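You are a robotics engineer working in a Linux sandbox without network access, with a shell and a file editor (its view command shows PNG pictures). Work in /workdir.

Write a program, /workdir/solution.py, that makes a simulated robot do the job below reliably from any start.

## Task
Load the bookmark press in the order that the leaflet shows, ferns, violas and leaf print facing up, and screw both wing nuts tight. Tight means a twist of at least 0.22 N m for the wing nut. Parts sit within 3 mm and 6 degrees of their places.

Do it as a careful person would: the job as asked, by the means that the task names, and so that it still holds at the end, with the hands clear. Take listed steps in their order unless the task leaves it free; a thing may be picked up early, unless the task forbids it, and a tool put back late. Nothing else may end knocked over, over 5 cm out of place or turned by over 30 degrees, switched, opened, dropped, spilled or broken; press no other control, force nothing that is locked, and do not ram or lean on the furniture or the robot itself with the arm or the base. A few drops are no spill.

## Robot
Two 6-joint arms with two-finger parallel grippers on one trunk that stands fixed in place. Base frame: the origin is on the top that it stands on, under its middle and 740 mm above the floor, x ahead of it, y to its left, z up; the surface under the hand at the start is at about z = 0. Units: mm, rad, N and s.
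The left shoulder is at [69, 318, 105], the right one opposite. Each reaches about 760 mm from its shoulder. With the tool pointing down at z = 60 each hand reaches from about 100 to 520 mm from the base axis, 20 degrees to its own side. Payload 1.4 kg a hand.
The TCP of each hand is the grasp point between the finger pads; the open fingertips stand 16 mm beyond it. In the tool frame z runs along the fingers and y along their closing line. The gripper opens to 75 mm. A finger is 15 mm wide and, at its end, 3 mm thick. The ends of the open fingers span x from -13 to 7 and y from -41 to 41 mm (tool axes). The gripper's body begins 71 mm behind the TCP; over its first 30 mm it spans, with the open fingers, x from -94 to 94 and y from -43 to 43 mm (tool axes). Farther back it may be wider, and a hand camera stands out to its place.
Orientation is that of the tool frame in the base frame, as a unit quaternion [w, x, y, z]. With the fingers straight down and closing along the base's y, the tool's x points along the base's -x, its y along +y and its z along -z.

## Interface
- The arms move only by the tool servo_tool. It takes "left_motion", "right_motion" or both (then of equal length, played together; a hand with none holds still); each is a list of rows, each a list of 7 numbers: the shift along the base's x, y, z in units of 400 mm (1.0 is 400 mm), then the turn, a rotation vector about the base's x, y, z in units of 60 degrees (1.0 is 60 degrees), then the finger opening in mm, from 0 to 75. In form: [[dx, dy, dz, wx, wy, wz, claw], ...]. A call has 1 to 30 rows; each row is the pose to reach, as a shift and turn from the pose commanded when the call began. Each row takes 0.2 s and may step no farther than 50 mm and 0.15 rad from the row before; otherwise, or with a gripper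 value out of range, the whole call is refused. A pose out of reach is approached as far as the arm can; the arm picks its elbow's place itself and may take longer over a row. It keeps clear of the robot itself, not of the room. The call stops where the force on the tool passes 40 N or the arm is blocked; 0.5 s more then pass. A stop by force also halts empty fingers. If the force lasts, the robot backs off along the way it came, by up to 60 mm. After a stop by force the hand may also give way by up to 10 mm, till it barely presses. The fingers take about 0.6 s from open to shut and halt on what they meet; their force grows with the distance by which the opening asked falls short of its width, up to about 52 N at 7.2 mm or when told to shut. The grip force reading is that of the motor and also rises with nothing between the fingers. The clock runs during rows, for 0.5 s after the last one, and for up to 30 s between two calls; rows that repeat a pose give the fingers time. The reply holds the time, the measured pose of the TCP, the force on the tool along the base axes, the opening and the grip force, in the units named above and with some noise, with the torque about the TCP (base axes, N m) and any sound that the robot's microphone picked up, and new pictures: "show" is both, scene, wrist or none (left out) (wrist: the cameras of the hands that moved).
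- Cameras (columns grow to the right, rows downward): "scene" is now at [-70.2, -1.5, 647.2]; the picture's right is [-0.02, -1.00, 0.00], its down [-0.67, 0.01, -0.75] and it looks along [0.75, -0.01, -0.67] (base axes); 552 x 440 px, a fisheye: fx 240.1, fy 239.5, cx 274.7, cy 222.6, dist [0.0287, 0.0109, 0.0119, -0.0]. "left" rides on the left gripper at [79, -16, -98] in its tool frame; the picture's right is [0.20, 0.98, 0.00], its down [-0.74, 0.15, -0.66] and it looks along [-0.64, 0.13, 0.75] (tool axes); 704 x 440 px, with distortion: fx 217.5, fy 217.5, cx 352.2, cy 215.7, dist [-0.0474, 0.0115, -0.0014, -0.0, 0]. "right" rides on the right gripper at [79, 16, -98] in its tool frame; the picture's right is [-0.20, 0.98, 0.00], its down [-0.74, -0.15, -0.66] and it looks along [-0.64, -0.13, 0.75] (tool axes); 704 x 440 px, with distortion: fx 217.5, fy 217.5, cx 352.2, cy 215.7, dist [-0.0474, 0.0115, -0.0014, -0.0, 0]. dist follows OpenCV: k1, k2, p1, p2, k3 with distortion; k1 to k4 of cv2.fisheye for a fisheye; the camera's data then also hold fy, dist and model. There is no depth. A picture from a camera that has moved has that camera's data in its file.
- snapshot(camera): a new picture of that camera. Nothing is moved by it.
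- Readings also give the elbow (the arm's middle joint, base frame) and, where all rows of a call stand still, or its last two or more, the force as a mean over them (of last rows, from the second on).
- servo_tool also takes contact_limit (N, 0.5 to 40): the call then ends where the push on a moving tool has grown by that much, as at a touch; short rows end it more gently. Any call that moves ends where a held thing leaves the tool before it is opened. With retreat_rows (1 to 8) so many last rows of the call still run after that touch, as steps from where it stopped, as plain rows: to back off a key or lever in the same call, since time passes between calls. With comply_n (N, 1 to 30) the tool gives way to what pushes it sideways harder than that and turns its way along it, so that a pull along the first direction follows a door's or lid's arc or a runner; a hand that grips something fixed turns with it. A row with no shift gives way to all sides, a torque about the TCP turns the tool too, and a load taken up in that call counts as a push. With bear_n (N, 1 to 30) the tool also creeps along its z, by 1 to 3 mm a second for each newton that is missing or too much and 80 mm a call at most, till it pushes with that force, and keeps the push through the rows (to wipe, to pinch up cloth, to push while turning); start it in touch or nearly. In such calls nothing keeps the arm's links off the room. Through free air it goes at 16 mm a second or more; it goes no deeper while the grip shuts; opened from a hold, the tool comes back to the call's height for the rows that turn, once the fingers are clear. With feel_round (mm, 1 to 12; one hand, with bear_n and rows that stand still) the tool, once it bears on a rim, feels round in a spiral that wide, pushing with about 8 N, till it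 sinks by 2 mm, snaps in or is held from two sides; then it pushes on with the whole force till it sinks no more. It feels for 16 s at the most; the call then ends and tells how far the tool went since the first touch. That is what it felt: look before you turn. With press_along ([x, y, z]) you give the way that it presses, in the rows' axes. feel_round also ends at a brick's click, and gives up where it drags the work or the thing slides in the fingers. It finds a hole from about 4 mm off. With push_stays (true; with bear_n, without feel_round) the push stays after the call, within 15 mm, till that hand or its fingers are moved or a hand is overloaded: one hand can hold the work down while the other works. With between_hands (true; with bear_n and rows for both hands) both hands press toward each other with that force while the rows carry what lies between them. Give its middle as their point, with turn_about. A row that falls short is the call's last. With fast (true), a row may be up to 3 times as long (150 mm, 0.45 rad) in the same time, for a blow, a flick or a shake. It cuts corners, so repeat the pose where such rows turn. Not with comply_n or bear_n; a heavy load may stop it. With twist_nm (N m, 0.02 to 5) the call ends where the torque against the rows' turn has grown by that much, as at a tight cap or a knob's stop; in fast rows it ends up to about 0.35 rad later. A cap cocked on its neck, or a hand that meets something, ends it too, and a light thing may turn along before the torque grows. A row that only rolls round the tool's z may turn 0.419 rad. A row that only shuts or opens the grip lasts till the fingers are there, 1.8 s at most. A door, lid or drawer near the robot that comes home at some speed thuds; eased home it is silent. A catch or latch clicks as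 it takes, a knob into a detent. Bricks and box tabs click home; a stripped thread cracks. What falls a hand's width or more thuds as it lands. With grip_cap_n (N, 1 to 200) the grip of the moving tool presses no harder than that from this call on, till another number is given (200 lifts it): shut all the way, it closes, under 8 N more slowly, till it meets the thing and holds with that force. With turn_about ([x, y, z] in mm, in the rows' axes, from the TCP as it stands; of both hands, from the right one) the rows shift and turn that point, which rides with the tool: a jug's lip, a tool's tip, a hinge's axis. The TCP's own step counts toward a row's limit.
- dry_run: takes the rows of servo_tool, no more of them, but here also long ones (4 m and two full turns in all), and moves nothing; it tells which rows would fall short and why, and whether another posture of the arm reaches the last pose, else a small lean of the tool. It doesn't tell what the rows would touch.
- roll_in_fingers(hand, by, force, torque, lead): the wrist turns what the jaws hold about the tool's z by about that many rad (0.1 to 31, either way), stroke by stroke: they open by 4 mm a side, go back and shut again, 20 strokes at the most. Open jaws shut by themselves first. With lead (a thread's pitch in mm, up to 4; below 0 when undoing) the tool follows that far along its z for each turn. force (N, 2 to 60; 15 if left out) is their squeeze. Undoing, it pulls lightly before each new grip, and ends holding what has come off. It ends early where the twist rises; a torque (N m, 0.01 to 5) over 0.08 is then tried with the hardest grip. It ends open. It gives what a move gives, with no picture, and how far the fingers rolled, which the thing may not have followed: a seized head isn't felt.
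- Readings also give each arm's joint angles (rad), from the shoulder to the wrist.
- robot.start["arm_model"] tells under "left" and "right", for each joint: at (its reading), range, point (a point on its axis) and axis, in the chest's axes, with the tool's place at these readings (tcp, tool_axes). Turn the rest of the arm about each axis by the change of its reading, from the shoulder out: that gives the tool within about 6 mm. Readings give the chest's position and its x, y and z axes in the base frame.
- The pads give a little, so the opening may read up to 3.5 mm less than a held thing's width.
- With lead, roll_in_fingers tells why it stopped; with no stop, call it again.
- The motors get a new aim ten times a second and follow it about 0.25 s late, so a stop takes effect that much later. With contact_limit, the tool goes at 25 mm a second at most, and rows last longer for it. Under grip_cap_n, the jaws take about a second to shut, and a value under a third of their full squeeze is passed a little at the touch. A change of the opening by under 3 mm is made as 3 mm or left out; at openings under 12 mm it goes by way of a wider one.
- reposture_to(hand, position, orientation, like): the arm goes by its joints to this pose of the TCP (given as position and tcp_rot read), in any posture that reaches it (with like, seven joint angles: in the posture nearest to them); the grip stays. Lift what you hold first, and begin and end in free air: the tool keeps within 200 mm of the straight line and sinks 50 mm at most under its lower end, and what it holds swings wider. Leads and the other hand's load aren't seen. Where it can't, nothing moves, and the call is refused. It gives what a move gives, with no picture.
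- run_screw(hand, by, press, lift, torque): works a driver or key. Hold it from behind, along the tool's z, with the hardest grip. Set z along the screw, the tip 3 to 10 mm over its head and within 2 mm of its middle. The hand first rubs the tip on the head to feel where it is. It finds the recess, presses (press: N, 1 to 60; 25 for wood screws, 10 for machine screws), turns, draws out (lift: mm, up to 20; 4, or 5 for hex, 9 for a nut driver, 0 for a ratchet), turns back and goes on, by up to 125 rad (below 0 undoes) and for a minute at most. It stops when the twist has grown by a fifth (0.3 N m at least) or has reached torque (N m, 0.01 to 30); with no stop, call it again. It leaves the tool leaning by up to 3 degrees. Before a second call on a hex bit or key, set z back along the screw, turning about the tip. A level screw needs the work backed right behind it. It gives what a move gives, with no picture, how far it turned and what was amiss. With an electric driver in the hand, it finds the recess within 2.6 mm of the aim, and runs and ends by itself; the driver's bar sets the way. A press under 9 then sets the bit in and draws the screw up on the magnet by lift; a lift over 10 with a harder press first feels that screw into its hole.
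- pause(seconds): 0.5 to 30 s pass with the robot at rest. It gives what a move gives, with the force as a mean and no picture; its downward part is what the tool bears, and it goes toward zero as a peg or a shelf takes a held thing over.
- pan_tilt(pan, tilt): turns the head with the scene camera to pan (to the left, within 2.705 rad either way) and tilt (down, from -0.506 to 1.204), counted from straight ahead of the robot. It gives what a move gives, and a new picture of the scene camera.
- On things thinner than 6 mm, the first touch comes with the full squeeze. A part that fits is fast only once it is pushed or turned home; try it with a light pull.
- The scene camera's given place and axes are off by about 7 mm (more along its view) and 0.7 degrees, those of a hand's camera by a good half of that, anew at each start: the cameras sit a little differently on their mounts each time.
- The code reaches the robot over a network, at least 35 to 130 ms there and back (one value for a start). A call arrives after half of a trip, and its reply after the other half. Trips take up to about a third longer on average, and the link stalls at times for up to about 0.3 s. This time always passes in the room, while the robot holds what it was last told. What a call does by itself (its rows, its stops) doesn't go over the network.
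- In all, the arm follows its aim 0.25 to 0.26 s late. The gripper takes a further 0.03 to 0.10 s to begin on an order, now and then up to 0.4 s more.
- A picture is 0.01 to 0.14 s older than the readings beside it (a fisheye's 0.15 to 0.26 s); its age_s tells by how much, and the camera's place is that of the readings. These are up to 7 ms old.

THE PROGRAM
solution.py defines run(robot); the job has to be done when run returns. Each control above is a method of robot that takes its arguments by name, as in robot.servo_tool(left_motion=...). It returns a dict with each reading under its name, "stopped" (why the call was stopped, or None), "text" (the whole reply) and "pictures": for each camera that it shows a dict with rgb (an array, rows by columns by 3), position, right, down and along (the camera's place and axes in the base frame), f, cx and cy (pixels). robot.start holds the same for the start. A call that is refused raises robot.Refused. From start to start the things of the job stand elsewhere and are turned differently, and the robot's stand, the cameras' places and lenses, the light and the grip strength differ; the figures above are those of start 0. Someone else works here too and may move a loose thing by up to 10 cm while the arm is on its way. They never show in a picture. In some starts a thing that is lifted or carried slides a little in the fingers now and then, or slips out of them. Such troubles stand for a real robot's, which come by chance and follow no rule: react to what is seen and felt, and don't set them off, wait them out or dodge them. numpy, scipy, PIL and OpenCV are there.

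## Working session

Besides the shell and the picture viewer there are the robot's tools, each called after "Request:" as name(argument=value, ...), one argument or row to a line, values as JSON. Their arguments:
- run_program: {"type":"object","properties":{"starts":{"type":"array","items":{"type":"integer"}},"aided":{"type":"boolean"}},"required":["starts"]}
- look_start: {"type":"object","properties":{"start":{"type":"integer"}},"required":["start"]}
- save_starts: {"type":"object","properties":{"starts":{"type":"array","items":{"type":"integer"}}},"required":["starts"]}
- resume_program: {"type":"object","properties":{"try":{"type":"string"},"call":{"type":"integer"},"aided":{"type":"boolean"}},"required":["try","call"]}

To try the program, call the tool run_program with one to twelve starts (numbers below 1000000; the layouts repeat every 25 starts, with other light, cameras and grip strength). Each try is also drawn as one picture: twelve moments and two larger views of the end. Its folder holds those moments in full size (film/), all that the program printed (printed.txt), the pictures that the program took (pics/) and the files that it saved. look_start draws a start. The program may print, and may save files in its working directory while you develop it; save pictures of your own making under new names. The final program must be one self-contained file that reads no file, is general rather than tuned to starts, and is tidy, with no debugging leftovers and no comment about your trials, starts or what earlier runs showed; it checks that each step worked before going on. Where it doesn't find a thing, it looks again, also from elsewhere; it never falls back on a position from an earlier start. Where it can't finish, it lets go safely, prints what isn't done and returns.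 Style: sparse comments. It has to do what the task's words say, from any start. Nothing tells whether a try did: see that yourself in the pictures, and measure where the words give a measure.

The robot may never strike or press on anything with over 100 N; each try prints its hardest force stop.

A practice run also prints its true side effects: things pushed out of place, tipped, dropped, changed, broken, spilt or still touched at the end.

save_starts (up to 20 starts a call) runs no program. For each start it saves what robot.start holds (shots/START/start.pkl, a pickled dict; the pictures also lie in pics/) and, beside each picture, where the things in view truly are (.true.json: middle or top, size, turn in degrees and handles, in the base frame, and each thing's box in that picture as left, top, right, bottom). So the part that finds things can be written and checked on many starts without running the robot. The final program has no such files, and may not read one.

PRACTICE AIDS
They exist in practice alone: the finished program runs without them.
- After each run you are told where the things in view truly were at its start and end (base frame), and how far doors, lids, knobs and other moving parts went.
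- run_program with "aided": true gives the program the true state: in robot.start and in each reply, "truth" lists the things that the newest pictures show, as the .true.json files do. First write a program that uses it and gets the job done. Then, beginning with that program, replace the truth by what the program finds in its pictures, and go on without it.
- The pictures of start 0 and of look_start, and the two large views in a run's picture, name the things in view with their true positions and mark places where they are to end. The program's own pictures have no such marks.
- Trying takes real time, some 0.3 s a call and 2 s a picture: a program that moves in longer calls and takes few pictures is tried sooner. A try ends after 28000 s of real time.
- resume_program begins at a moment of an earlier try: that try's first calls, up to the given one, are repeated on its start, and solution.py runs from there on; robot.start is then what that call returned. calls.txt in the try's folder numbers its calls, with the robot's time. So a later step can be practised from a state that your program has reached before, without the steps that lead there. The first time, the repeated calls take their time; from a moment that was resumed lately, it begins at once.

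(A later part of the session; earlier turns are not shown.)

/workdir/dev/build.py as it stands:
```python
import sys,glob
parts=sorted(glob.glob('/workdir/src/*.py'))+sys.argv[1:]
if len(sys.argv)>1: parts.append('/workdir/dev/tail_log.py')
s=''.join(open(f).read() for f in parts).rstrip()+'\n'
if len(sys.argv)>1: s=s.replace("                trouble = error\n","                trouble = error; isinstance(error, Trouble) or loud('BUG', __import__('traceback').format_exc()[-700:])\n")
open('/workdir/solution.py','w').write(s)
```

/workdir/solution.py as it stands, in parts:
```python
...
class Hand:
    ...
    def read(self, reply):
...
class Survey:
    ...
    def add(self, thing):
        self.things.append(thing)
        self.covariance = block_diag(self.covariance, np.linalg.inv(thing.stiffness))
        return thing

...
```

Request:
run_program(
  starts=[179,196,212,215],
  aided=true,
)

```text
start 179: the program ran to its end; ended at 525 s after 313 calls; force stops 0; side effects: none; picture: runs/062_start179/film.png
truly, at the start (base frame, mm): bookmark press base middle [285.0, -94.0, 29.0], turned -93.0 degrees; fern blotter middle [232.0, 179.0, 18.0], turned -14.0 degrees; corrugated spacer middle [298.0, -289.0, 18.0], turned 9.0 degrees; viola blotter middle [212.0, 102.0, 18.0], turned -14.0 degrees; corrugated spacer middle [251.0, 257.0, 18.0], turned -14.0 degrees; press top board middle [238.0, -367.0, 20.0], turned -12.0 degrees; wide washer middle [388.0, -35.0, 19.0], turned -86.0 degrees; wide washer middle [391.0, -79.0, 19.0], turned -86.0 degrees; wing nut middle [190.0, -140.0, 9.0], turned 164.0 degrees; wing nut middle [433.0, -44.0, 9.0], turned 36.0 degrees; press board rest middle [304.0, -329.0, 8.0], turned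 -81.0 degrees; blotter rest middle [232.0, 179.0, 8.0], turned -104.0 degrees; wing nut board middle [389.0, -57.0, 10.0], turned -86.0 degrees; leaflet middle [615.0, -107.0, 133.0], turned -81.0 degrees; yard pothos middle [687.0, 505.0, 87.0], turned -95.0 degrees
truly, at the end (base frame, mm): bookmark press base middle [286.0, -93.0, 29.0], turned -92.0 degrees; fern blotter middle [285.0, -93.0, 20.0], turned -92.0 degrees; corrugated spacer middle [286.0, -92.0, 24.0], turned 88.0 degrees; viola blotter middle [287.0, -93.0, 28.0], turned 88.0 degrees; corrugated spacer middle [287.0, -93.0, 32.0], turned -92.0 degrees; press top board middle [286.0, -92.0, 40.0], turned 88.0 degrees; wide washer middle [282.0, -175.0, 47.0], turned 176.0 degrees; wide washer middle [289.0, -11.0, 47.0], turned 97.0 degrees; wing nut middle [190.0, -140.0, 9.0], turned 164.0 degrees; wing nut middle [433.0, -44.0, 9.0], turned 36.0 degrees; blotter rest middle [232.0, 179.0, 8.0], turned -104.0 degrees; press board rest middle [304.0, -329.0, 8.0], turned -81.0 degrees; wing nut board middle [389.0, -57.0, 10.0], turned -86.0 degrees; yard pothos middle [687.0, 505.0, 87.0], turned -95.0 degrees; leaflet middle [615.0, -107.0, 133.0], turned -81.0 degrees
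#222 DROP washer [62.8 -10.4 70.5]
#224 TROUBLE test drop _aside/thread_on/lay/attempt/run
#228 search washer
#273 DROP washer [-68.9 8.4 72.2]
#275 TROUBLE test drop _aside/thread_on/lay/attempt/run
#279 search washer
The press is loaded and both wing nuts are tight.
cpu 76 MB 582

start 196: the program ran to its end; ended at 554 s after 338 calls; force stops 0; side effects: none; picture: runs/062_start196/film.png
truly, at the start (base frame, mm): bookmark press base middle [146.0, 73.0, 29.0], turned 1.0 degrees; fern blotter middle [280.0, 270.0, 18.0], turned -21.0 degrees; corrugated spacer middle [368.0, -173.0, 18.0], turned 15.0 degrees; viola blotter middle [251.0, 195.0, 18.0], turned -21.0 degrees; corrugated spacer middle [309.0, 345.0, 18.0], turned -21.0 degrees; press top board middle [462.0, -308.0, 17.0], turned -80.0 degrees; wing nut middle [305.0, -8.0, 9.0], turned -90.0 degrees; wing nut middle [457.0, 83.0, 9.0], turned -67.0 degrees; press board rest middle [378.0, -212.0, 8.0], turned -75.0 degrees; blotter rest middle [280.0, 270.0, 8.0], turned -111.0 degrees; wing nut board middle [348.0, -1.0, 10.0], turned -73.0 degrees; leaflet middle [635.0, -9.0, 133.0], turned -90.0 degrees; yard pothos middle [687.0, 605.0, 87.0], turned -95.0 degrees; yard pilea middle [677.0, -595.0, 98.0], turned -162.0 degrees
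truly, at the end (base frame, mm): bookmark press base middle [146.0, 75.0, 29.0], turned -8.0 degrees; corrugated spacer middle [147.0, 75.0, 32.0], turned 172.0 degrees; viola blotter middle [146.0, 75.0, 28.0], turned -8.0 degrees; press top board middle [146.0, 76.0, 40.0], turned 172.0 degrees; wide washer middle [227.0, 64.0, 47.0], turned 180.0 degrees; wide washer middle [65.0, 87.0, 47.0], turned 149.0 degrees; wing nut middle [305.0, -8.0, 9.0], turned -90.0 degrees; wing nut middle [457.0, 83.0, 9.0], turned -67.0 degrees; blotter rest middle [280.0, 270.0, 8.0], turned -111.0 degrees; press board rest middle [378.0, -212.0, 8.0], turned -75.0 degrees; wing nut board middle [348.0, 0.0, 10.0], turned -73.0 degrees
#87 moved press [51.5 -14.6 -0.2 0.1 -0.1 -48.7]
#229 DROP washer [65.9 1.3 70.4]
#231 TROUBLE test drop _aside/thread_on/lay/attempt/run
#235 search washer
#280 DROP washer [-74.1 10.4 72.3]
#282 TROUBLE test drop _aside/thread_on/lay/attempt/run
#286 search washer
#336 moved press [0.1 1.5 -0.0 -0.0 -0.2 -9.0]
The press is loaded and both wing nuts are tight.
cpu 83 MB 581

start 212: the program ran to its end; ended at 664 s after 433 calls; force stops 0; side effects: none; picture: runs/062_start212/film.png
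truly, at the start (base frame, mm): bookmark press base middle [317.0, 257.0, 29.0], turned -138.0 degrees; fern blotter middle [486.0, 491.0, 18.0], turned -62.0 degrees; corrugated spacer middle [204.0, 130.0, 18.0], turned -39.0 degrees; viola blotter middle [415.0, 454.0, 18.0], turned -62.0 degrees; corrugated spacer middle [556.0, 529.0, 18.0], turned -62.0 degrees; press top board middle [176.0, -17.0, 15.0], turned -51.0 degrees; wide washer middle [381.0, 211.0, 19.0], turned -138.0 degrees; wide washer middle [348.0, 181.0, 19.0], turned -138.0 degrees; wing nut middle [476.0, 206.0, 9.0], turned -7.0 degrees; wing nut middle [233.0, 326.0, 9.0], turned -157.0 degrees; wing nut board middle [365.0, 196.0, 10.0], turned -138.0 degrees; blotter rest middle [486.0, 491.0, 8.0], turned -152.0 degrees; leaflet middle [551.0, 33.0, 133.0], turned -140.0 degrees; press board rest middle [179.0, 99.0, 8.0], turned -129.0 degrees; yard pilea middle [164.0, -440.0, 98.0], turned 153.0 degrees
truly, at the end (base frame, mm): bookmark press base middle [318.0, 257.0, 29.0], turned -138.0 degrees; fern blotter middle [318.0, 256.0, 20.0], turned -138.0 degrees; corrugated spacer middle [318.0, 257.0, 24.0], turned 42.0 degrees; viola blotter middle [319.0, 256.0, 28.0], turned 42.0 degrees; corrugated spacer middle [318.0, 256.0, 32.0], turned -138.0 degrees; press top board middle [318.0, 256.0, 40.0], turned 42.0 degrees; wide washer middle [256.0, 202.0, 47.0], turned 124.0 degrees; wide washer middle [379.0, 311.0, 47.0], turned -144.0 degrees; wing nut middle [476.0, 206.0, 9.0], turned -7.0 degrees; wing nut middle [233.0, 326.0, 9.0], turned -157.0 degrees; press board rest middle [179.0, 99.0, 8.0], turned -129.0 degrees; wing nut board middle [364.0, 196.0, 10.0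], turned -138.0 degrees; yard pilea middle [164.0, -440.0, 98.0], turned 153.0 degrees; leaflet middle [551.0, 33.0, 133.0], turned -140.0 degrees
#46 search spacer
#162 drag spacer True
#264 DROP washer [69.2 16.8 72.1]
#266 TROUBLE test drop _aside/thread_on/lay/attempt/run
#270 search washer
#307 TROUBLE the washer lies awkwardly in the fingers goal_for/thread_on/lay/attempt/run
#341 TROUBLE the washer lies awkwardly in the fingers goal_for/thread_on/lay/attempt/run
#395 DROP washer [-59.8 -1.1 70.5]
#397 TROUBLE test drop _aside/thread_on/lay/attempt/run
#401 search washer
The press is loaded and both wing nuts are tight.
cpu 84 MB 609

start 215: the program ran to its end; ended at 442 s after 289 calls; force stops 0; side effects: none; picture: runs/062_start215/film.png
truly, at the start (base frame, mm): bookmark press base middle [279.0, 300.0, 29.0], turned -90.0 degrees; fern blotter middle [248.0, 595.0, 18.0], turned -29.0 degrees; corrugated spacer middle [342.0, 87.0, 18.0], turned -22.0 degrees; viola blotter middle [208.0, 526.0, 18.0], turned -29.0 degrees; corrugated spacer middle [287.0, 665.0, 18.0], turned -29.0 degrees; press top board middle [292.0, 10.0, 22.0], turned 149.0 degrees; wide washer middle [406.0, 331.0, 19.0], turned -105.0 degrees; wide washer middle [394.0, 289.0, 19.0], turned -105.0 degrees; wing nut middle [410.0, 202.0, 8.0], turned 110.0 degrees; wing nut middle [223.0, 336.0, 9.0], turned 93.0 degrees; wing nut board middle [400.0, 310.0, 10.0], turned -105.0 degrees; leaflet middle [587.0, 369.0, 133.0], turned -84.0 degrees; press board rest middle [327.0, 50.0, 8.0], turned -112.0 degrees; yard pilea middle [677.0, -295.0, 98.0], turned -162.0 degrees; blotter rest middle [248.0, 595.0, 8.0], turned -119.0 degrees
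truly, at the end (base frame, mm): bookmark press base middle [278.0, 300.0, 29.0], turned -90.0 degrees; corrugated spacer middle [277.0, 301.0, 24.0], turned -90.0 degrees; viola blotter middle [279.0, 300.0, 28.0], turned -90.0 degrees; corrugated spacer middle [278.0, 300.0, 32.0], turned 90.0 degrees; press top board middle [278.0, 301.0, 40.0], turned -90.0 degrees; wide washer middle [279.0, 219.0, 47.0], turned 37.0 degrees; wing nut middle [410.0, 202.0, 8.0], turned 110.0 degrees; wing nut middle [223.0, 336.0, 9.0], turned 93.0 degrees; press board rest middle [327.0, 50.0, 8.0], turned -112.0 degrees; wing nut board middle [400.0, 310.0, 10.0], turned -105.0 degrees; leaflet middle [587.0, 369.0, 133.0], turned -84.0 degrees; yard pilea middle [677.0, -295.0, 98.0], turned -162.0 degrees; blotter rest middle [248.0, 595.0, 8.0], turned -119.0 degrees
#177 DROP washer [66.0 -9.7 71.5]
#179 TROUBLE test drop _aside/thread_on/lay/attempt/run
#183 search washer
#251 DROP washer [-75.1 15.3 73.3]
#253 TROUBLE test drop _aside/thread_on/lay/attempt/run
#257 search washer
The press is loaded and both wing nuts are tight.
cpu 55 MB 565
```

```bash
cd /workdir && awk -F'[# ]' '$2>=266 && $2<=400' runs/062_start212/trace.txt | cut -c1-170
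```

```text
#266 TROUBLE test drop _aside/thread_on/lay/attempt/run
#270 search washer
#278 found washer [368.7 309.4 46.8]
#278 pick washer 22.80 left 5.60 [368.7 309.4 46.8] 0.00 -> [390.8 302.7 59.7] 0.20
#280   see washer True 0.75/1.00/0.4  0.74
#285   creep 0.85 0.90
#288   held 0.83 [0.3 -0.4 -0.0 -0.8 2.3 -0.0] 23.40 [0.7 -0.4 -0.6]
#288 picked True 23.40
#290   held 0.74 [-0.0 0.1 0.1 0.0 1.2 0.0] 23.40 [0.6 -0.8 0.5]
#290   see base True 0.76/0.72/2.8  
#295   creep 0.47 1.82
#297   held 0.48 [-2.3 0.2 1.8 0.8 21.5 0.3] 23.10 [-0.2 0.1 2.8]
#300   held 0.51 [0.0 -0.1 0.2 0.9 1.5 0.1] 23.10 [0.9 0.3 -0.3]
#300   see base True 0.66/0.88/2.2  
#304   creep 0.49 1.71
#306   held 0.53 [-3.7 0.4 5.9 -0.3 22.5 -0.3] 23.10 [-0.3 -0.2 0.8]
#307 TROUBLE the washer lies awkwardly in the fingers goal_for/thread_on/lay/attempt/run
#311   held 0.69 [-0.5 0.0 -0.6 0.1 5.0 0.0] 23.10 [-0.4 -0.2 0.2]
#315   creep 1.83 4.12
#319   see washer True 0.61/1.00/1.4  0.47
#319 set down washer [-0.0 -0.0 57.3] [2.8 -4.3 -5.9]
#319 pick washer 22.80 left 3.08 [331.7 381.9 1.1] 0.02 -> [392.4 300.7 59.6] 0.21
#322   see washer True 0.75/1.00/0.9  0.79
#327   creep 0.34 3.68
#330   held 0.76 [0.4 -1.3 -0.4 -1.1 2.3 -0.1] 23.10 [0.7 0.4 -0.9]
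#330 picked True 23.10
#332   held 0.77 [-0.1 -0.2 0.0 -0.1 0.6 -0.0] 23.10 [-1.0 0.2 -0.2]
#332   see base True 0.75/0.90/1.9  
#336   creep 0.32 2.46
#338   held 0.67 [-0.7 0.4 1.0 1.8 22.4 0.5] 23.40 [0.7 0.4 1.3]
#340   held 0.53 [-0.4 -0.0 0.5 2.2 14.5 -0.2] 23.10 [0.8 0.5 2.6]
#341 TROUBLE the washer lies awkwardly in the fingers goal_for/thread_on/lay/attempt/run
#345   held 0.93 [1.9 0.9 17.2 0.8 8.8 -0.2] 22.60 [1.6 0.9 -0.6]
#349   creep 5.16 14.82
#353   see washer True 0.76/1.00/1.3  0.37
#353 set down washer [-0.0 -0.0 57.3] [5.4 -2.7 -5.9]
#353 pick washer 22.80 left 3.03 [297.8 439.3 1.1] 0.03 -> [390.8 303.1 60.0] 0.03
#356   see washer True 0.77/1.00/0.9  0.55
#361   creep 0.68 3.63
#364   held 0.92 [1.4 -4.6 -1.7 -1.9 2.0 -0.2] 21.80 [-1.2 -0.8 -1.4]
#364 picked True 21.80
#366   held 0.89 [0.2 -0.2 -0.3 1.5 0.9 -0.0] 21.80 [0.1 -0.5 -1.0]
#366   see base True 0.64/0.96/1.6  
#375   creep 0.21 0.96
#377   held 0.78 [-0.7 0.1 -0.0 -1.6 -1.7 -0.2] 21.80 [-0.3 0.1 -0.1]
#377 threaded [81.8 0.3 54.2 -2.0 -0.3 -75.2]
#381   see washer True 0.77/1.00/0.9  0.82
#381 dropped [81.5 -0.3 45.8 -0.5 0.2 -75.1]
#381 pick washer 22.80 left 2.89 [391.1 203.0 18.5] 0.21 -> [267.4 196.2 60.0] 0.00
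#384   see washer True 0.72/1.00/0.6  0.69
#389   creep 0.66 -0.64
#392   held 0.79 [-0.7 0.6 -0.5 2.0 -1.7 0.0] 21.80 [-0.4 -0.3 -0.5]
#392 picked True 21.80
#394   held 0.80 [-0.2 0.2 -0.1 -0.4 -0.2 0.0] 21.80 [0.8 0.5 0.2]
#394   see base True 0.61/1.00/1.5  
#395 DROP washer [-59.8 -1.1 70.5]
#397 TROUBLE test drop _aside/thread_on/lay/attempt/run
```

```bash
cd /workdir && sed -n 75,200p src/c_vision.py && cat src/d_search.py
```

```text
        """Which points are near enough to be made out and, unless hidden ones count, in plain sight."""
        local = apply(inv(self.camera), points)
        near = (local[..., 2] > 20) & (norm(local) < share * self.reach)
        return near if hidden else near & self.shows(self.pixels(local))

    def hide(self, T, corners, margin=3):
        local = apply(inv(self.camera) @ T, corners)
        local = (local[:, None] + np.linspace(0, 1, 7)[:, None, None, None] * (local - local[:, None])).reshape(-1, 3)
        local = local[local[:, 2] > 5]
        if len(local) > 2:
            hull = cv2.convexHull(self.pixels(local).round().astype(np.int32))
            cv2.fillConvexPoly(self.open, hull, 0)
            cv2.polylines(self.open, [hull], True, 0, 2 * margin + 1)

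    def hide_balls(self, centres, radii):
        local = apply(inv(self.camera), centres)
        ways = unit(box_corners((-1, -1, -1), (1, 1, 1)))
        ways = np.vstack([ways, np.eye(3), -np.eye(3)])
        for centre, radius in zip(local, radii):
            if centre[2] > radius:
                cv2.fillConvexPoly(self.open, cv2.convexHull(self.pixels(centre + radius * ways).astype(np.int32)), 0)

    def eye(self, T):
        return apply(inv(T), self.camera[:3, 3])

    def outline(self, model, T):
        """The model's visible edge samples, with pixels, outward normals and their motion with the pose."""
        rows = model(self.eye(T))
        where = self.project(T, rows[:, :3])
        shown = self.shows(where)
        share = rows[shown, 10].sum() / rows[:, 10].sum()
        rows, where = rows[shown], where[shown]
        slope = np.stack([self.project(T, rows[:, :3] + .01 * axis) - where for axis in (X, Y, Z)], -1) / .01
        along = unit((slope @ rows[:, 3:6, None])[..., 0])
        normals = along[:, ::-1] * [1, -1]
        normals *= np.where((normals * (slope @ rows[:, 6:9, None])[..., 0]).sum(1) < 0, -1, 1)[:, None]
        motion = np.concatenate([slope, np.cross(rows[:, None, :3], slope)], -1)
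        return rows, where, normals, motion, share

    def nearest_edges(self, where, normals, darker, reach):
        steps = np.arange(-reach - 1, reach + 1.01, .5)
        line = where[:, None] + steps[:, None] * normals[:, None]
        aside = (normals[:, ::-1] * [1, -1])[:, None]
        profile = sum(sample(self.rgb(), line + k * aside) for k in (-.8, 0, .8)) / 3
        change = profile[:, 2:] - profile[:, :-2]
        grey = change.mean(2, keepdims=True)
        size = norm(grey + 1.5 * (change - grey))
        size *= np.where(grey[..., 0] < 0, 1 - darker[:, None], 1)
        contrast = (size / (profile[:, 1:-1].mean(2) + 30))[:, 1:-1]
        peak = (size[:, 1:-1] >= size[:, 2:]) & (size[:, 1:-1] > size[:, :-2])
        merit = peak * contrast / (contrast + .12) * np.exp(-.5 * (steps[2:-2] / (.6 * reach)) ** 2)
        i, k = np.arange(len(where)), merit.argmax(1)
        a, b, c = size[i, k], size[i, k + 1], size[i, k + 2]
        offsets = steps[k + 2] + np.clip(.25 * (a - c) / np.minimum(a - 2 * b + c, -1e-6), -.25, .25)
        return offsets, peak[i, k] * contrast[i, k] ** 2 / (contrast[i, k] ** 2 + .05 ** 2)


class Fit:
    def __init__(self, pose, information, score, share):
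        self.pose, self.information, self.score, self.share = pose, information, score, share


def covariance(spread):
    spread = np.asarray(spread, float)
    return np.diag(spread ** 2) if spread.ndim == 1 else spread


def refine(view, model, T, expected, spread, reaches=(3, 2, 2, 1.5, 1.5)):
    stiffness = np.linalg.inv(covariance(spread))
    for reach in reaches:
        rows, where, normals, motion, share = view.outline(model, T)
        if len(rows) < 8:
            return Fit(T, np.zeros((6, 6)), 0., 0.)
        offsets, strength = view.nearest_edges(where, normals, rows[:, 9], reach)
        slope = (normals[:, None] @ motion)[:, 0]
        astray, step = log6(inv(expected) @ T), np.zeros(6)
        for _ in range(4):
            weights = rows[:, 10] * strength / (1 + ((offsets - slope @ step) / (reach / 3)) ** 2) / .8 ** 2
            information = slope.T @ (weights[:, None] * slope)
            step = np.linalg.solve(information + stiffness, slope.T @ (weights * offsets) - stiffness @ astray)
        T = T @ exp6(step)
    hits = np.clip(agreement(sample(view.field(0), where), normals, rows[:, 9]), 0, 1) ** .5
    hits *= strength * np.exp(-.5 * ((offsets - slope @ step) / .8) ** 2)
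    return Fit(T, information, np.average(hits, weights=rows[:, 10]), share)


def rough_poses(view, model, T, spread, count=1500, modes=5):
    """Poses within the spread whose outlines lie best on the picture's edges."""
    rows, where, normals, motion, _ = view.outline(model, T)
    if len(rows) < 8:
        return [T]
    random = np.random.default_rng(0)
    root = np.linalg.cholesky(covariance(spread))
    keep = slice(None, None, max(1, len(rows) // 70))
    rows, where, normals, motion = rows[keep], where[keep], normals[keep], motion[keep] @ root
    across = (normals[:, None] @ motion)[:, 0]
    metric = across.T @ across / len(across)
    sizes, ways = np.linalg.eigh(metric)
    tries = np.r_[np.zeros((1, 6)), 1.2 * random.normal(size=(count, 6))]
    for sigma in (3, 2, 1.3, .8):
        if sigma > .8 and sizes.sum() < (sigma / 2) ** 2:
            continue
        moved = where + np.einsum('nij,kj->kni', motion, tries)
        merit = agreement(sample(view.field(sigma), moved), normals, rows[:, 9]) * view.shows(moved)
        merit = np.average(merit, 1, rows[:, 10]) - .004 * (tries ** 2).sum(1)
        best, order = [], tries[np.argsort(-merit)[:300]]
        while len(order) and len(best) < 2 * modes:
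            best.append(order[0])
            order = order[(((order - order[0]) @ metric) * (order - order[0])).sum(1) > (.8 * sigma) ** 2]
        jitter = random.normal(size=(count // 2, 6)) * np.minimum(.4 * sigma / np.sqrt(abs(sizes) + 1e-9), .5)
        tries = np.r_[best, np.resize(best, jitter.shape) + jitter @ ways.T]
    return [T @ exp6(root @ step) for step in best[:modes]]


def locate(view, model, expected, spread):
    """The pose near the expected one at which the model's edges best meet those in the picture."""
    stiffness = np.linalg.inv(covariance(spread))

    def merit(fit):
        astray = log6(inv(expected) @ fit.pose)
        return fit.score * min(1., fit.share / .3) - .003 * astray @ stiffness @ astray

    fits = [refine(view, model, T, expected, spread, (4, 3, 2)) for T in rough_poses(view, model, expected, spread)]
    return refine(view, model, max(fits, key=merit).pose, expected, spread, (2, 1.5, 1.5))


# ---------------------------------------------------------------- finding things anywhere in a picture

CELL = 3.
TABLE = np.stack(np.meshgrid(np.arange(-60, 790, CELL), np.arange(-840, 840, CELL), indexing='ij'), -1)

# Mean and spread of what looks() measures on each kind of face.
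LOOKS = {
    'fern': ((.4, -.22, .05, -.5, -.2, -.33, -1.7, -.8), (.35, .05, .1, .13, .05, .09, .5, .6)),
    'viola': ((.5, -.08, .36, -.28, .13, .2, -1., -.8), (.35, .06, .09, .1, .04, .06, .55, .6)),
    'spacer': ((0, .1, -.1, 0, 0, -.01, -2.9, -.8), (.35, .05, .06, .08, .02, .03, .5, .5)),
    'top': ((.17, .04, -.08, -.3, .05, -.05, -.3, -.9), (.35, .05, .06, .09, .03, .03, .35, .55)),
    'base': ((-.5, .16, -.03, .13, .02, -.03, -2.7, .4), (.35, .05, .07, .1, .03, .03, .45, .35)),
    'board': ((-.4, .03, -.01, -.03, -.01, .02, -1.1, 0), (.35, .04, .06, .12, .03, .04, .6, .12))}


def on_plane(places, z):
    return np.concatenate([places, np.full(places.shape[:-1] + (1,), z)], -1)


def tones(rgb):
    """Brightness, redness and blueness on a log scale."""
    red, green, blue = np.moveaxis(np.log(rgb + 4), -1, 0)
    return np.stack([(red + green + blue) / 3, red - green, blue - green], -1)


def patch(view, T, points):
    """The tones at these points of the frame T, NaN where they are hidden."""
    where = view.project(T, points)
    return np.where(view.shows(where)[..., None], tones(sample(view.rgb(), where)), np.nan)


def shown_mean(values):
    values = values.reshape(-1, 3)
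    shown = values[np.isfinite(values[:, 0])]
    return shown.mean(0) if len(shown) > .3 * len(values) else np.full(3, np.nan)


@lru_cache(None)
def table_tone(view):
    places = on_plane(TABLE[25:220:4, ::4].reshape(-1, 2), 0)
    values = patch(view, np.eye(4), places[view.covers(places, .8)])
    return np.median(values, 0) if len(values) else np.zeros(3)


def looks(view, face):
    """Colour of a long face, and how its print, its spots and its holes stand out."""
    def tone(xs, ys):
        return patch(view, face, on_plane(grid(xs, ys).T, 0)).reshape(len(xs), len(ys), 3)

    along = np.arange(-56, 57, 4)
    margin, middle = shown_mean(tone(along, (-20, -18.5, 18.5, 20))), tone(along, (-8, -4, 0, 4, 8))
    holes = shown_mean(tone((-83.5, -80.5, 80.5, 83.5), (-1.5, 1.5))) - shown_mean(tone((-82, 82), (-14, -11, 11, 14)))
    spots = shown_mean(abs(middle[4:] - 2 * middle[2:-2] + middle[:-4]))
    return np.r_[margin - table_tone(view), shown_mean(middle) - margin, np.log(spots[0] + .03), holes[0]]


def oddness(view, face):
    """For each kind, how unlike it the face looks; None where too little of it shows."""
    values = looks(view, face)
    if np.isfinite(values[:6]).all():
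        return {kind: np.nanmean(np.log1p(((values - mean) / spread) ** 2)) for kind, (mean, spread) in LOOKS.items()}


def resembles(view, face, kind, lenience=0.):
    """Tells whether no other kind fits clearly better; with lenience, a face that shadows disfigure passes."""
    odd = oddness(view, face)
    return odd is None or odd[kind] < min(odd.values()) * (1 + lenience) + .3


def lacks_holes(view, face, kind):
    """The table's planks look much like a spacer, but for the holes."""
    return kind == 'spacer' and not abs(looks(view, face)[7]) > .2


def unmistakable(view, thing):
    return resembles(view, thing.face(), thing.print) and not lacks_holes(view, thing.face(), thing.kind)


def clarity(view, thing):
    """How well the thing's outline fits; the faint nut board is also known by the washers on it."""
    washers = washer_merit([view], thing.pose @ WASHER_SEATS).mean() if thing.kind == 'board' else 0
    return view.fits[thing].score + np.clip(washers - .1, 0, .15)


def moved(image, offset):
    return np.roll(image, tuple(-np.round(offset / CELL).astype(int)), (0, 1))


def smear(image, way, reach):
    steps = np.linspace(-reach, reach, int(reach / 4) + 1)
    return sum(moved(image, way * step) for step in steps) / len(steps)


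def rectangles(view, z, count=30):
    """Level frames at this height where edges form a plate's outline, the clearest first."""
    where = view.project(np.eye(4), on_plane(TABLE, z))
    fine = norm(np.gradient(where, axis=0))[..., None] > 2.2
    field = edge_field(np.where(fine, sample(view.rgb(1.3), where), sample(view.rgb(0), where)), .8, .02)
    shown = cv2.erode(view.covers(on_plane(TABLE, z)).astype(np.float32), np.ones((5, 5)))
    best, yaws = np.zeros(shown.shape), np.zeros(shown.shape)
    for yaw in np.arange(0, 180, 3.6) * DEG:
        along, across = rot(yaw * Z)[:2, :2].T
        edge = blur(field[..., :2] @ np.float32([np.cos(2 * yaw), -np.sin(2 * yaw)]), .7)
        long = smear(.15 * (1 - shown) + edge * shown, along, 93).clip(0) ** .5
        short = smear(.15 * (1 - shown) - edge * shown, across, 18).clip(0) ** .5
        ends = sum(np.maximum(moved(short, along * side * 95), moved(short, along * side * 101)) for side in (1, -1))
        for half, weight in ((19, .85), (25, 1), (30, .85)):
            merit = moved(long, across * half) * moved(long, -across * half) * ends * weight
            yaws[merit > best], best = yaw, np.maximum(best, merit)
    best *= shown
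    peaks = np.argwhere((best >= cv2.dilate(best, np.ones((7, 7)))) & (best > .1))
    return [level(*TABLE[i, j], z, yaws[i, j]) for i, j in peaks[np.argsort(-best[tuple(peaks.T)])[:count]]]


def long_things(view, sought):
    """Merit, sought thing and pose for everything in the view that looks like one of these long things."""
    found, eye = [], view.camera[:3, 3]
    for frame in rectangles(view, np.mean([thing.face()[2, 3] for thing in sought])):
        rough = oddness(view, frame)
        for thing in sought:
            if rough is None or rough[thing.print] > min(rough.values()) + .6:
                continue
            place = eye + (frame[:3, 3] - eye) * (thing.face()[2, 3] - eye[2]) / (frame[2, 3] - eye[2])
            fit = locate(view, thing.model, level(*place[:2], thing.pose[2, 3], yaw_of(frame)), thing.spread)
            odd = oddness(view, fit.pose @ shift(z=thing.top))
            if odd and odd[thing.print] < min(odd.values()) + .05:
                merit = fit.score * min(1, fit.share + .15) - .25 * odd[thing.print]
                if thing.kind == 'board':
                    merit += np.clip(washer_merit([view], fit.pose @ WASHER_SEATS).mean() - .08, -.15, .15)
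                if norm(view.eye(fit.pose)) < 600 and lacks_holes(view, fit.pose, thing.kind):
                    merit -= .15
                found.append((merit, thing, fit.pose))
    return found


def find_leaflet(view):
    """The fit of the bright leaning sheet, which faces the robot's side of the table."""
    rows = leaflet_edges(0 * Z)[1::3]
    places = on_plane(grid(np.arange(300, 720, 10.), np.arange(-560, 561, 10.)).T, 0)
    light, found = tones(view.rgb()) @ np.float32([1, 0, 1]), []
    for yaw in np.arange(-165, -14, 3.) * DEG:
        poses = pose(places) @ turn(Z, yaw) @ LEAFLET_LEAN
        inner, outer = (view.project(poses, rows[:, :3] + side * 9 * rows[:, 6:9]) for side in (-1, 1))
        middle = (inner + outer) / 2
        merit = agreement(sample(view.field(1.3), middle), unit(outer - inner), 0)
        merit += .4 * np.tanh(4 * (sample(light, inner) - sample(light, outer)))
        merit = np.where(view.shows(middle), merit, .15).mean(1)
        found.append((merit.max(), poses[merit.argmax()]))
    fits = [locate(view, leaflet_edges, T, [12, 5, 8, .7 * DEG, 2 * DEG, DEG])
            for _, T in sorted(found, key=lambda item: -item[0])[:4]]
    return max(fits, key=lambda fit: fit.score * min(fit.share, .6))


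@lru_cache(24)
def metal(view, kind):
    """Per pixel, how much the colour is that of brass (nuts) or steel (washers) rather than of wood."""
    tone = tones(view.rgb()) - table_tone(view).astype(np.float32)
    if kind == 'nut':
        return np.clip((-tone[..., 2] - .2) / .3, 0, 1) * (tone[..., 1] > -.12)
    return (tone[..., 2] - tone[..., 1]) / .4


def evidence(views, kind, poses, points):
    """The metal's colour at these points of each pose, averaged over the views that show them."""
    total, count = 0, .3
    for view in views:
        where = view.project(poses, points)
        weight = view.shows(where) * view.covers(poses[:, :3, 3], hidden=True)[:, None]
        total, count = total + weight * sample(metal(view, kind), where), count + weight
    return total / count


def brass_spots(views, places):
    """How much each place looks like a blob of brass of a nut's size."""
    core = np.vstack([ring(0 * Z, 5, 4), ring(0 * Z, 10, 8)])[:, :3]
    values = evidence(views, 'nut', pose(places), np.vstack([core, ring(0 * Z, 30, 10)[:, :3]]))
    return values[:, :len(core)].mean(1) - values[:, len(core):].mean(1)


def nut_pose(views, place, random):
    """Merit and pose of the nut near this place whose body is covered best by brass in all views."""
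    count = 3000
    tilts = random.choice(NUT_TILTS, count, p=(.2, .45, .35))
    poses = (pose(place + random.normal(size=(count, 3)) * [4, 4, 2]) @ turn(Z, random.uniform(0, 2 * np.pi, count))
             @ turn(X, tilts) @ shift(z=-9))
    for scale in (1, .7, .5, .35, .25, .15, 0):
        sunk = np.maximum(-apply(poses, NUT_BODY)[..., 2].min(1), 0)
        merit = evidence(views, 'nut', poses, NUT_BODY).mean(1) - .02 * sunk
        best = poses[np.argsort(-merit)[:int(8 + 60 * scale)]]
        steps = random.normal(size=(700, 6)) * scale * np.r_[[2.] * 3, [.2] * 3]
        poses = np.concatenate([best, np.resize(best, (700, 4, 4)) @ shift(z=9) @ exp6(steps) @ shift(z=-9)])
    return merit.max(), best[0]


def washer_merit(views, poses):
    """How much greyer than its surroundings a washer's face is at each pose, on its worse half."""
    points = np.vstack([ring(0 * Z, radius, 10)[:, :3] for radius in (8.5, 16)])
    values = evidence(views, 'washer', poses, points)
    return np.sort(values[:, :10] - values[:, 10:], 1)[:, :6].mean(1)
```

```bash
cd /workdir && python3 dev/build.py && awk 'length>120' solution.py; python3 - <<'EOF'
import ast,re,collections
s=open('/workdir/solution.py').read()
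t=ast.parse(s)
words=collections.Counter(re.findall(r'[A-Za-z_]\w*',s))
defs=set()
for n in ast.walk(t):
    if isinstance(n,(ast.FunctionDef,ast.ClassDef)): defs.add(n.name)
    if isinstance(n,ast.Name) and isinstance(n.ctx,ast.Store): defs.add(n.id)
    if isinstance(n,ast.Attribute) and isinstance(n.ctx,ast.Store): defs.add(n.attr)
    if isinstance(n,ast.alias): defs.add(n.asname or n.name)
    if isinstance(n,ast.arg): defs.add(n.arg)
print([d for d in defs if words[d]<2])
print([l.strip() for l in s.splitlines() if '#' in l and '-----' not in l])
print(re.findall(r'.*(?:truth|open\(|print\(|pickle).*',s))
EOF
```

```text
[]
['# Errors of an arm: joint zeros, place and tilt of its foot, seat of the gripper, sag at three joints, camera seat.', 'NUT_TILTS, HUB_LEVELS = np.array([0, 90, 123]) * DEG, np.array([5, 8.4, 9.7])  # standing, lying, tipped onto its wings', 'rows[:, :3] -= .019 * (rows[:, :3] - HUB_HEIGHT * Z)  # rounded edges show a little inside the outline', '# Mean and spread of what looks() measures on each kind of face.', '# Heading and lean of the left and the right upper arm, in degrees, for one overview after the other.', "# Tool poses in a thing's frame, how awkward each is, the fingers' opening, their force and the width that they hold.", '# Poses to put a thing in, their costs, the heights above them that it passes, the angle by which', '# a tool pose is unfit for them, and the hands that may do it.', 'MAKESHIFT = 30.  # cost of a grip that only serves to move a plate to a better place']
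['            print(f"Stopped because {trouble}. Not done: {\', \'.join(name for name, _ in steps[done:])}.")', "        print('The press is loaded and both wing nuts are tight.')"]
```

```bash
cd /workdir && cp solution.py /tmp/clean_v3.py && md5sum solution.py && cat dev/leaf.py | head -30; ls shots | tr '\n' ' '
```

```text
32682c6543c1f4223f3b5a374ff19924  solution.py
import json,pickle,numpy as np,cv2
ims=[]
for s in range(28):
    d=pickle.load(open(f'shots/{s}/start.pkl','rb'))
    th=[t for t in json.load(open(f'shots/{s}/pics/000_scene.true.json'))['things'] if t['name']=='leaflet']
    im=d['pictures']['scene']['rgb'][...,::-1]
    if th and 'box' in th[0]:
        l,t,r,b=th[0]['box']; c=im[max(t,0):b,max(l,0):r].astype(np.float32)
        c=np.clip(c/np.percentile(c,97,axis=(0,1))*235,0,255).astype(np.uint8)
        c=cv2.resize(c,(280,260),interpolation=cv2.INTER_CUBIC)
    else: c=np.zeros((260,280,3),np.uint8)
    cv2.putText(c,str(s),(3,15),0,.6,(0,0,255),2);ims.append(c)
cv2.imwrite('a.png',np.vstack([np.hstack(ims[i*7:i*7+7]) for i in range(4)]))
ims=[pickle.load(open(f'shots/{s}/start.pkl','rb'))['pictures']['scene']['rgb'][...,::-1] for s in range(12)]
cv2.imwrite('b.png',np.vstack([np.hstack(ims[i*4:i*4+4]) for i in range(3)]))
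0 1 10 11 12 13 14 15 16 17 18 19 2 20 21 22 23 24 25 26 27 3 4 5 6 7 8 9 
```

Request:
run_program(
  starts=[310,311,312,313,314],
)

```text
start 310: the program ran to its end; ended at 1338 s after 817 calls; force stops 0; side effects: none; picture: runs/063_start310/film.png
truly, at the start (base frame, mm): bookmark press base middle [295.0, -263.0, 29.0], turned -90.0 degrees; fern blotter middle [352.0, -21.0, 18.0], turned -3.0 degrees; corrugated spacer middle [194.0, -470.0, 18.0], turned 23.0 degrees; viola blotter middle [348.0, -101.0, 18.0], turned -3.0 degrees; corrugated spacer middle [356.0, 59.0, 18.0], turned -3.0 degrees; press top board middle [318.0, -542.0, 16.0], turned 38.0 degrees; wide washer middle [397.0, -321.0, 19.0], turned -91.0 degrees; wide washer middle [397.0, -365.0, 19.0], turned -91.0 degrees; wing nut middle [414.0, -245.0, 15.0], turned -114.0 degrees; wing nut board middle [397.0, -343.0, 10.0], turned -91.0 degrees; leaflet middle [635.0, -288.0, 133.0], turned -88.0 degrees; yard pothos middle [687.0, 305.0, 87.0], turned -95.0 degrees; blotter rest middle [352.0, -21.0, 8.0], turned -93.0 degrees; press board rest middle [210.0, -507.0, 8.0], turned -67.0 degrees
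truly, at the end (base frame, mm): bookmark press base middle [296.0, -257.0, 29.0], turned -92.0 degrees; fern blotter middle [296.0, -257.0, 20.0], turned 88.0 degrees; corrugated spacer middle [296.0, -257.0, 24.0], turned 88.0 degrees; viola blotter middle [296.0, -258.0, 28.0], turned 88.0 degrees; corrugated spacer middle [295.0, -258.0, 32.0], turned -92.0 degrees; press top board middle [295.0, -258.0, 40.0], turned -93.0 degrees; wide washer middle [299.0, -176.0, 47.0], turned -84.0 degrees; wide washer middle [293.0, -339.0, 47.0], turned 139.0 degrees; wing nut middle [299.0, -176.0, 58.0], turned -174.0 degrees; wing nut middle [292.0, -339.0, 58.0], turned 152.0 degrees; wing nut board middle [397.0, -343.0, 10.0], turned -91.0 degrees; press board rest middle [210.0, -507.0, 8.0], turned -67.0 degrees; yard pothos middle [687.0, 305.0, 87.0], turned -95.0 degrees; blotter rest middle [352.0, -21.0, 8.0], turned -93.0 degrees; leaflet middle [635.0, -288.0, 133.0], turned -88.0 degrees
The press is loaded and both wing nuts are tight.

start 311: the program ran to its end; ended at 1236 s after 754 calls; force stops 0; side effects: none; picture: runs/063_start311/film.png
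truly, at the start (base frame, mm): bookmark press base middle [352.0, 225.0, 29.0], turned -133.0 degrees; fern blotter middle [561.0, 378.0, 18.0], turned -36.0 degrees; corrugated spacer middle [213.0, 74.0, 18.0], turned -41.0 degrees; viola blotter middle [513.0, 314.0, 18.0], turned -36.0 degrees; corrugated spacer middle [608.0, 443.0, 18.0], turned -36.0 degrees; press top board middle [161.0, 13.0, 22.0], turned -41.0 degrees; wide washer middle [424.0, 192.0, 19.0], turned -134.0 degrees; wing nut middle [356.0, 340.0, 9.0], turned -110.0 degrees; wing nut middle [443.0, 117.0, 9.0], turned -2.0 degrees; yard pilea middle [199.0, -475.0, 98.0], turned 153.0 degrees; press board rest middle [187.0, 43.0, 8.0], turned -131.0 degrees; leaflet middle [640.0, 82.0, 133.0], turned -140.0 degrees; wing nut board middle [408.0, 176.0, 10.0], turned -134.0 degrees
truly, at the end (base frame, mm): bookmark press base middle [349.0, 232.0, 29.0], turned -136.0 degrees; fern blotter middle [350.0, 233.0, 20.0], turned 44.0 degrees; corrugated spacer middle [350.0, 233.0, 24.0], turned 44.0 degrees; viola blotter middle [350.0, 233.0, 28.0], turned 44.0 degrees; corrugated spacer middle [348.0, 232.0, 32.0], turned 45.0 degrees; press top board middle [348.0, 232.0, 40.0], turned 44.0 degrees; wide washer middle [290.0, 174.0, 47.0], turned -134.0 degrees; wing nut middle [290.0, 175.0, 58.0], turned -55.0 degrees; press board rest middle [187.0, 43.0, 8.0], turned -131.0 degrees; wing nut board middle [408.0, 176.0, 10.0], turned -134.0 degrees; yard pilea middle [199.0, -475.0, 98.0], turned 153.0 degrees; blotter rest middle [561.0, 378.0, 8.0], turned -126.0 degrees; leaflet middle [640.0, 82.0, 133.0], turned -140.0 degrees
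The press is loaded and both wing nuts are tight.

start 312: the program ran to its end; ended at 1278 s after 794 calls; force stops 0; side effects: none; picture: runs/063_start312/film.png
truly, at the start (base frame, mm): bookmark press base middle [317.0, 257.0, 29.0], turned -138.0 degrees; fern blotter middle [486.0, 491.0, 18.0], turned -62.0 degrees; corrugated spacer middle [204.0, 130.0, 18.0], turned -39.0 degrees; viola blotter middle [415.0, 454.0, 18.0], turned -62.0 degrees; corrugated spacer middle [556.0, 529.0, 18.0], turned -62.0 degrees; press top board middle [176.0, -17.0, 15.0], turned -51.0 degrees; wide washer middle [381.0, 211.0, 19.0], turned -138.0 degrees; wide washer middle [348.0, 181.0, 19.0], turned -138.0 degrees; wing nut middle [476.0, 206.0, 9.0], turned -7.0 degrees; wing nut middle [233.0, 326.0, 9.0], turned -157.0 degrees; wing nut board middle [365.0, 196.0, 10.0], turned -138.0 degrees; blotter rest middle [486.0, 491.0, 8.0], turned -152.0 degrees; leaflet middle [551.0, 33.0, 133.0], turned -140.0 degrees; press board rest middle [179.0, 99.0, 8.0], turned -129.0 degrees; yard pilea middle [164.0, -440.0, 98.0], turned 153.0 degrees
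truly, at the end (base frame, mm): bookmark press base middle [323.0, 259.0, 29.0], turned -141.0 degrees; fern blotter middle [322.0, 258.0, 20.0], turned -142.0 degrees; corrugated spacer middle [323.0, 258.0, 24.0], turned 39.0 degrees; viola blotter middle [323.0, 258.0, 28.0], turned 39.0 degrees; corrugated spacer middle [322.0, 258.0, 32.0], turned 39.0 degrees; press top board middle [322.0, 258.0, 40.0], turned 39.0 degrees; wide washer middle [259.0, 207.0, 47.0], turned -96.0 degrees; wide washer middle [387.0, 310.0, 47.0], turned 157.0 degrees; wing nut middle [259.0, 207.0, 58.0], turned -59.0 degrees; wing nut middle [387.0, 310.0, 58.0], turned 158.0 degrees; press board rest middle [179.0, 99.0, 8.0], turned -129.0 degrees; wing nut board middle [364.0, 196.0, 10.0], turned -138.0 degrees; yard pilea middle [164.0, -440.0, 98.0], turned 153.0 degrees; leaflet middle [551.0, 33.0, 133.0], turned -140.0 degrees; blotter rest middle [486.0, 491.0, 8.0], turned -152.0 degrees
The press is loaded and both wing nuts are tight.

start 313: the program ran to its end; ended at 1249 s after 758 calls; force stops 0; side effects: none; picture: runs/063_start313/film.png
truly, at the start (base frame, mm): bookmark press base middle [278.0, 276.0, 29.0], turned -94.0 degrees; fern blotter middle [538.0, 425.0, 18.0], turned -51.0 degrees; corrugated spacer middle [167.0, 112.0, 18.0], turned -35.0 degrees; viola blotter middle [475.0, 375.0, 18.0], turned -51.0 degrees; corrugated spacer middle [600.0, 475.0, 18.0], turned -51.0 degrees; press top board middle [120.0, 47.0, 22.0], turned -35.0 degrees; wide washer middle [391.0, 160.0, 19.0], turned -124.0 degrees; wide washer middle [367.0, 123.0, 19.0], turned -124.0 degrees; wing nut middle [415.0, 47.0, 9.0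], turned 51.0 degrees; wing nut middle [435.0, 140.0, 9.0], turned 92.0 degrees; wing nut board middle [379.0, 142.0, 10.0], turned -124.0 degrees; blotter rest middle [538.0, 425.0, 8.0], turned -141.0 degrees; yard pilea middle [199.0, -475.0, 98.0], turned 153.0 degrees; leaflet middle [572.0, -14.0, 133.0], turned -130.0 degrees; press board rest middle [144.0, 79.0, 8.0], turned -125.0 degrees
truly, at the end (base frame, mm): bookmark press base middle [274.0, 277.0, 29.0], turned -97.0 degrees; fern blotter middle [273.0, 277.0, 20.0], turned 83.0 degrees; corrugated spacer middle [273.0, 277.0, 24.0], turned -97.0 degrees; viola blotter middle [274.0, 277.0, 28.0], turned -97.0 degrees; corrugated spacer middle [274.0, 277.0, 32.0], turned -98.0 degrees; press top board middle [274.0, 276.0, 40.0], turned 83.0 degrees; wide washer middle [264.0, 196.0, 47.0], turned -134.0 degrees; wing nut middle [264.0, 196.0, 58.0], turned 131.0 degrees; press board rest middle [144.0, 79.0, 8.0], turned -125.0 degrees; yard pilea middle [199.0, -475.0, 98.0], turned 153.0 degrees; wing nut board middle [379.0, 142.0, 10.0], turned -124.0 degrees; leaflet middle [572.0, -14.0, 133.0], turned -130.0 degrees; blotter rest middle [538.0, 425.0, 8.0], turned -141.0 degrees
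The press is loaded and both wing nuts are tight.

start 314: the program ran to its end; ended at 1249 s after 827 calls; force stops 0; side effects: none; picture: runs/063_start314/film.png
truly, at the start (base frame, mm): bookmark press base middle [247.0, -283.0, 29.0], turned -60.0 degrees; fern blotter middle [241.0, -18.0, 18.0], turned 40.0 degrees; corrugated spacer middle [251.0, -550.0, 18.0], turned 23.0 degrees; viola blotter middle [292.0, -79.0, 18.0], turned 40.0 degrees; corrugated spacer middle [190.0, 44.0, 18.0], turned 40.0 degrees; press top board middle [366.0, -618.0, 19.0], turned 40.0 degrees; wide washer middle [365.0, -278.0, 19.0], turned -90.0 degrees; wide washer middle [365.0, -322.0, 19.0], turned -90.0 degrees; wing nut middle [423.0, -322.0, 9.0], turned 130.0 degrees; wing nut middle [438.0, -244.0, 9.0], turned 59.0 degrees; wing nut board middle [365.0, -300.0, 10.0], turned -90.0 degrees; leaflet middle [614.0, -175.0, 133.0], turned -77.0 degrees; yard pothos middle [687.0, 305.0, 87.0], turned -95.0 degrees; press board rest middle [267.0, -587.0, 8.0], turned -67.0 degrees; blotter rest middle [241.0, -18.0, 8.0], turned -50.0 degrees
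truly, at the end (base frame, mm): bookmark press base middle [253.0, -287.0, 29.0], turned -72.0 degrees; corrugated spacer middle [253.0, -287.0, 24.0], turned -72.0 degrees; viola blotter middle [253.0, -288.0, 28.0], turned -72.0 degrees; corrugated spacer middle [253.0, -287.0, 32.0], turned -72.0 degrees; press top board middle [253.0, -287.0, 40.0], turned -72.0 degrees; wide washer middle [229.0, -209.0, 47.0], turned -93.0 degrees; wide washer middle [279.0, -366.0, 47.0], turned 41.0 degrees; wing nut middle [228.0, -209.0, 58.0], turned 9.0 degrees; wing nut middle [279.0, -365.0, 58.0], turned 139.0 degrees; wing nut board middle [365.0, -300.0, 10.0], turned -90.0 degrees; press board rest middle [267.0, -587.0, 8.0], turned -67.0 degrees; yard pothos middle [687.0, 305.0, 87.0], turned -95.0 degrees; blotter rest middle [241.0, -18.0, 8.0], turned -50.0 degrees; leaflet middle [614.0, -175.0, 133.0], turned -77.0 degrees
The press is loaded and both wing nuts are tight.
```

```bash
cd /workdir && cat > dev/z1.py <<'EOF'
import sys,glob,cv2,numpy as np,os
rows=[]
for r in sys.argv[1:]:
    ps=sorted(glob.glob(f'runs/{r}/pics/*.png'),key=lambda p:int(os.path.basename(p).split('_')[0]))
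    ims=[]
    for p in (ps[-22],ps[-3],ps[-1]):
        im=cv2.resize(cv2.imread(p),(560,350)); cv2.putText(im,r+' '+os.path.basename(p),(4,16),0,.55,(0,255,255),2); ims.append(im)
    rows.append(np.hstack(ims))
cv2.imwrite('a.png',np.vstack(rows))
EOF
python3 dev/z1.py 063_start311 063_start313; ls runs/063_start311/film
```

```text
00_0s.png
01_29s.png
02_56s.png
03_109s.png
04_184s.png
05_295s.png
06_408s.png
07_543s.png
08_681s.png
09_838s.png
10_1035s.png
11_1236s.png
```

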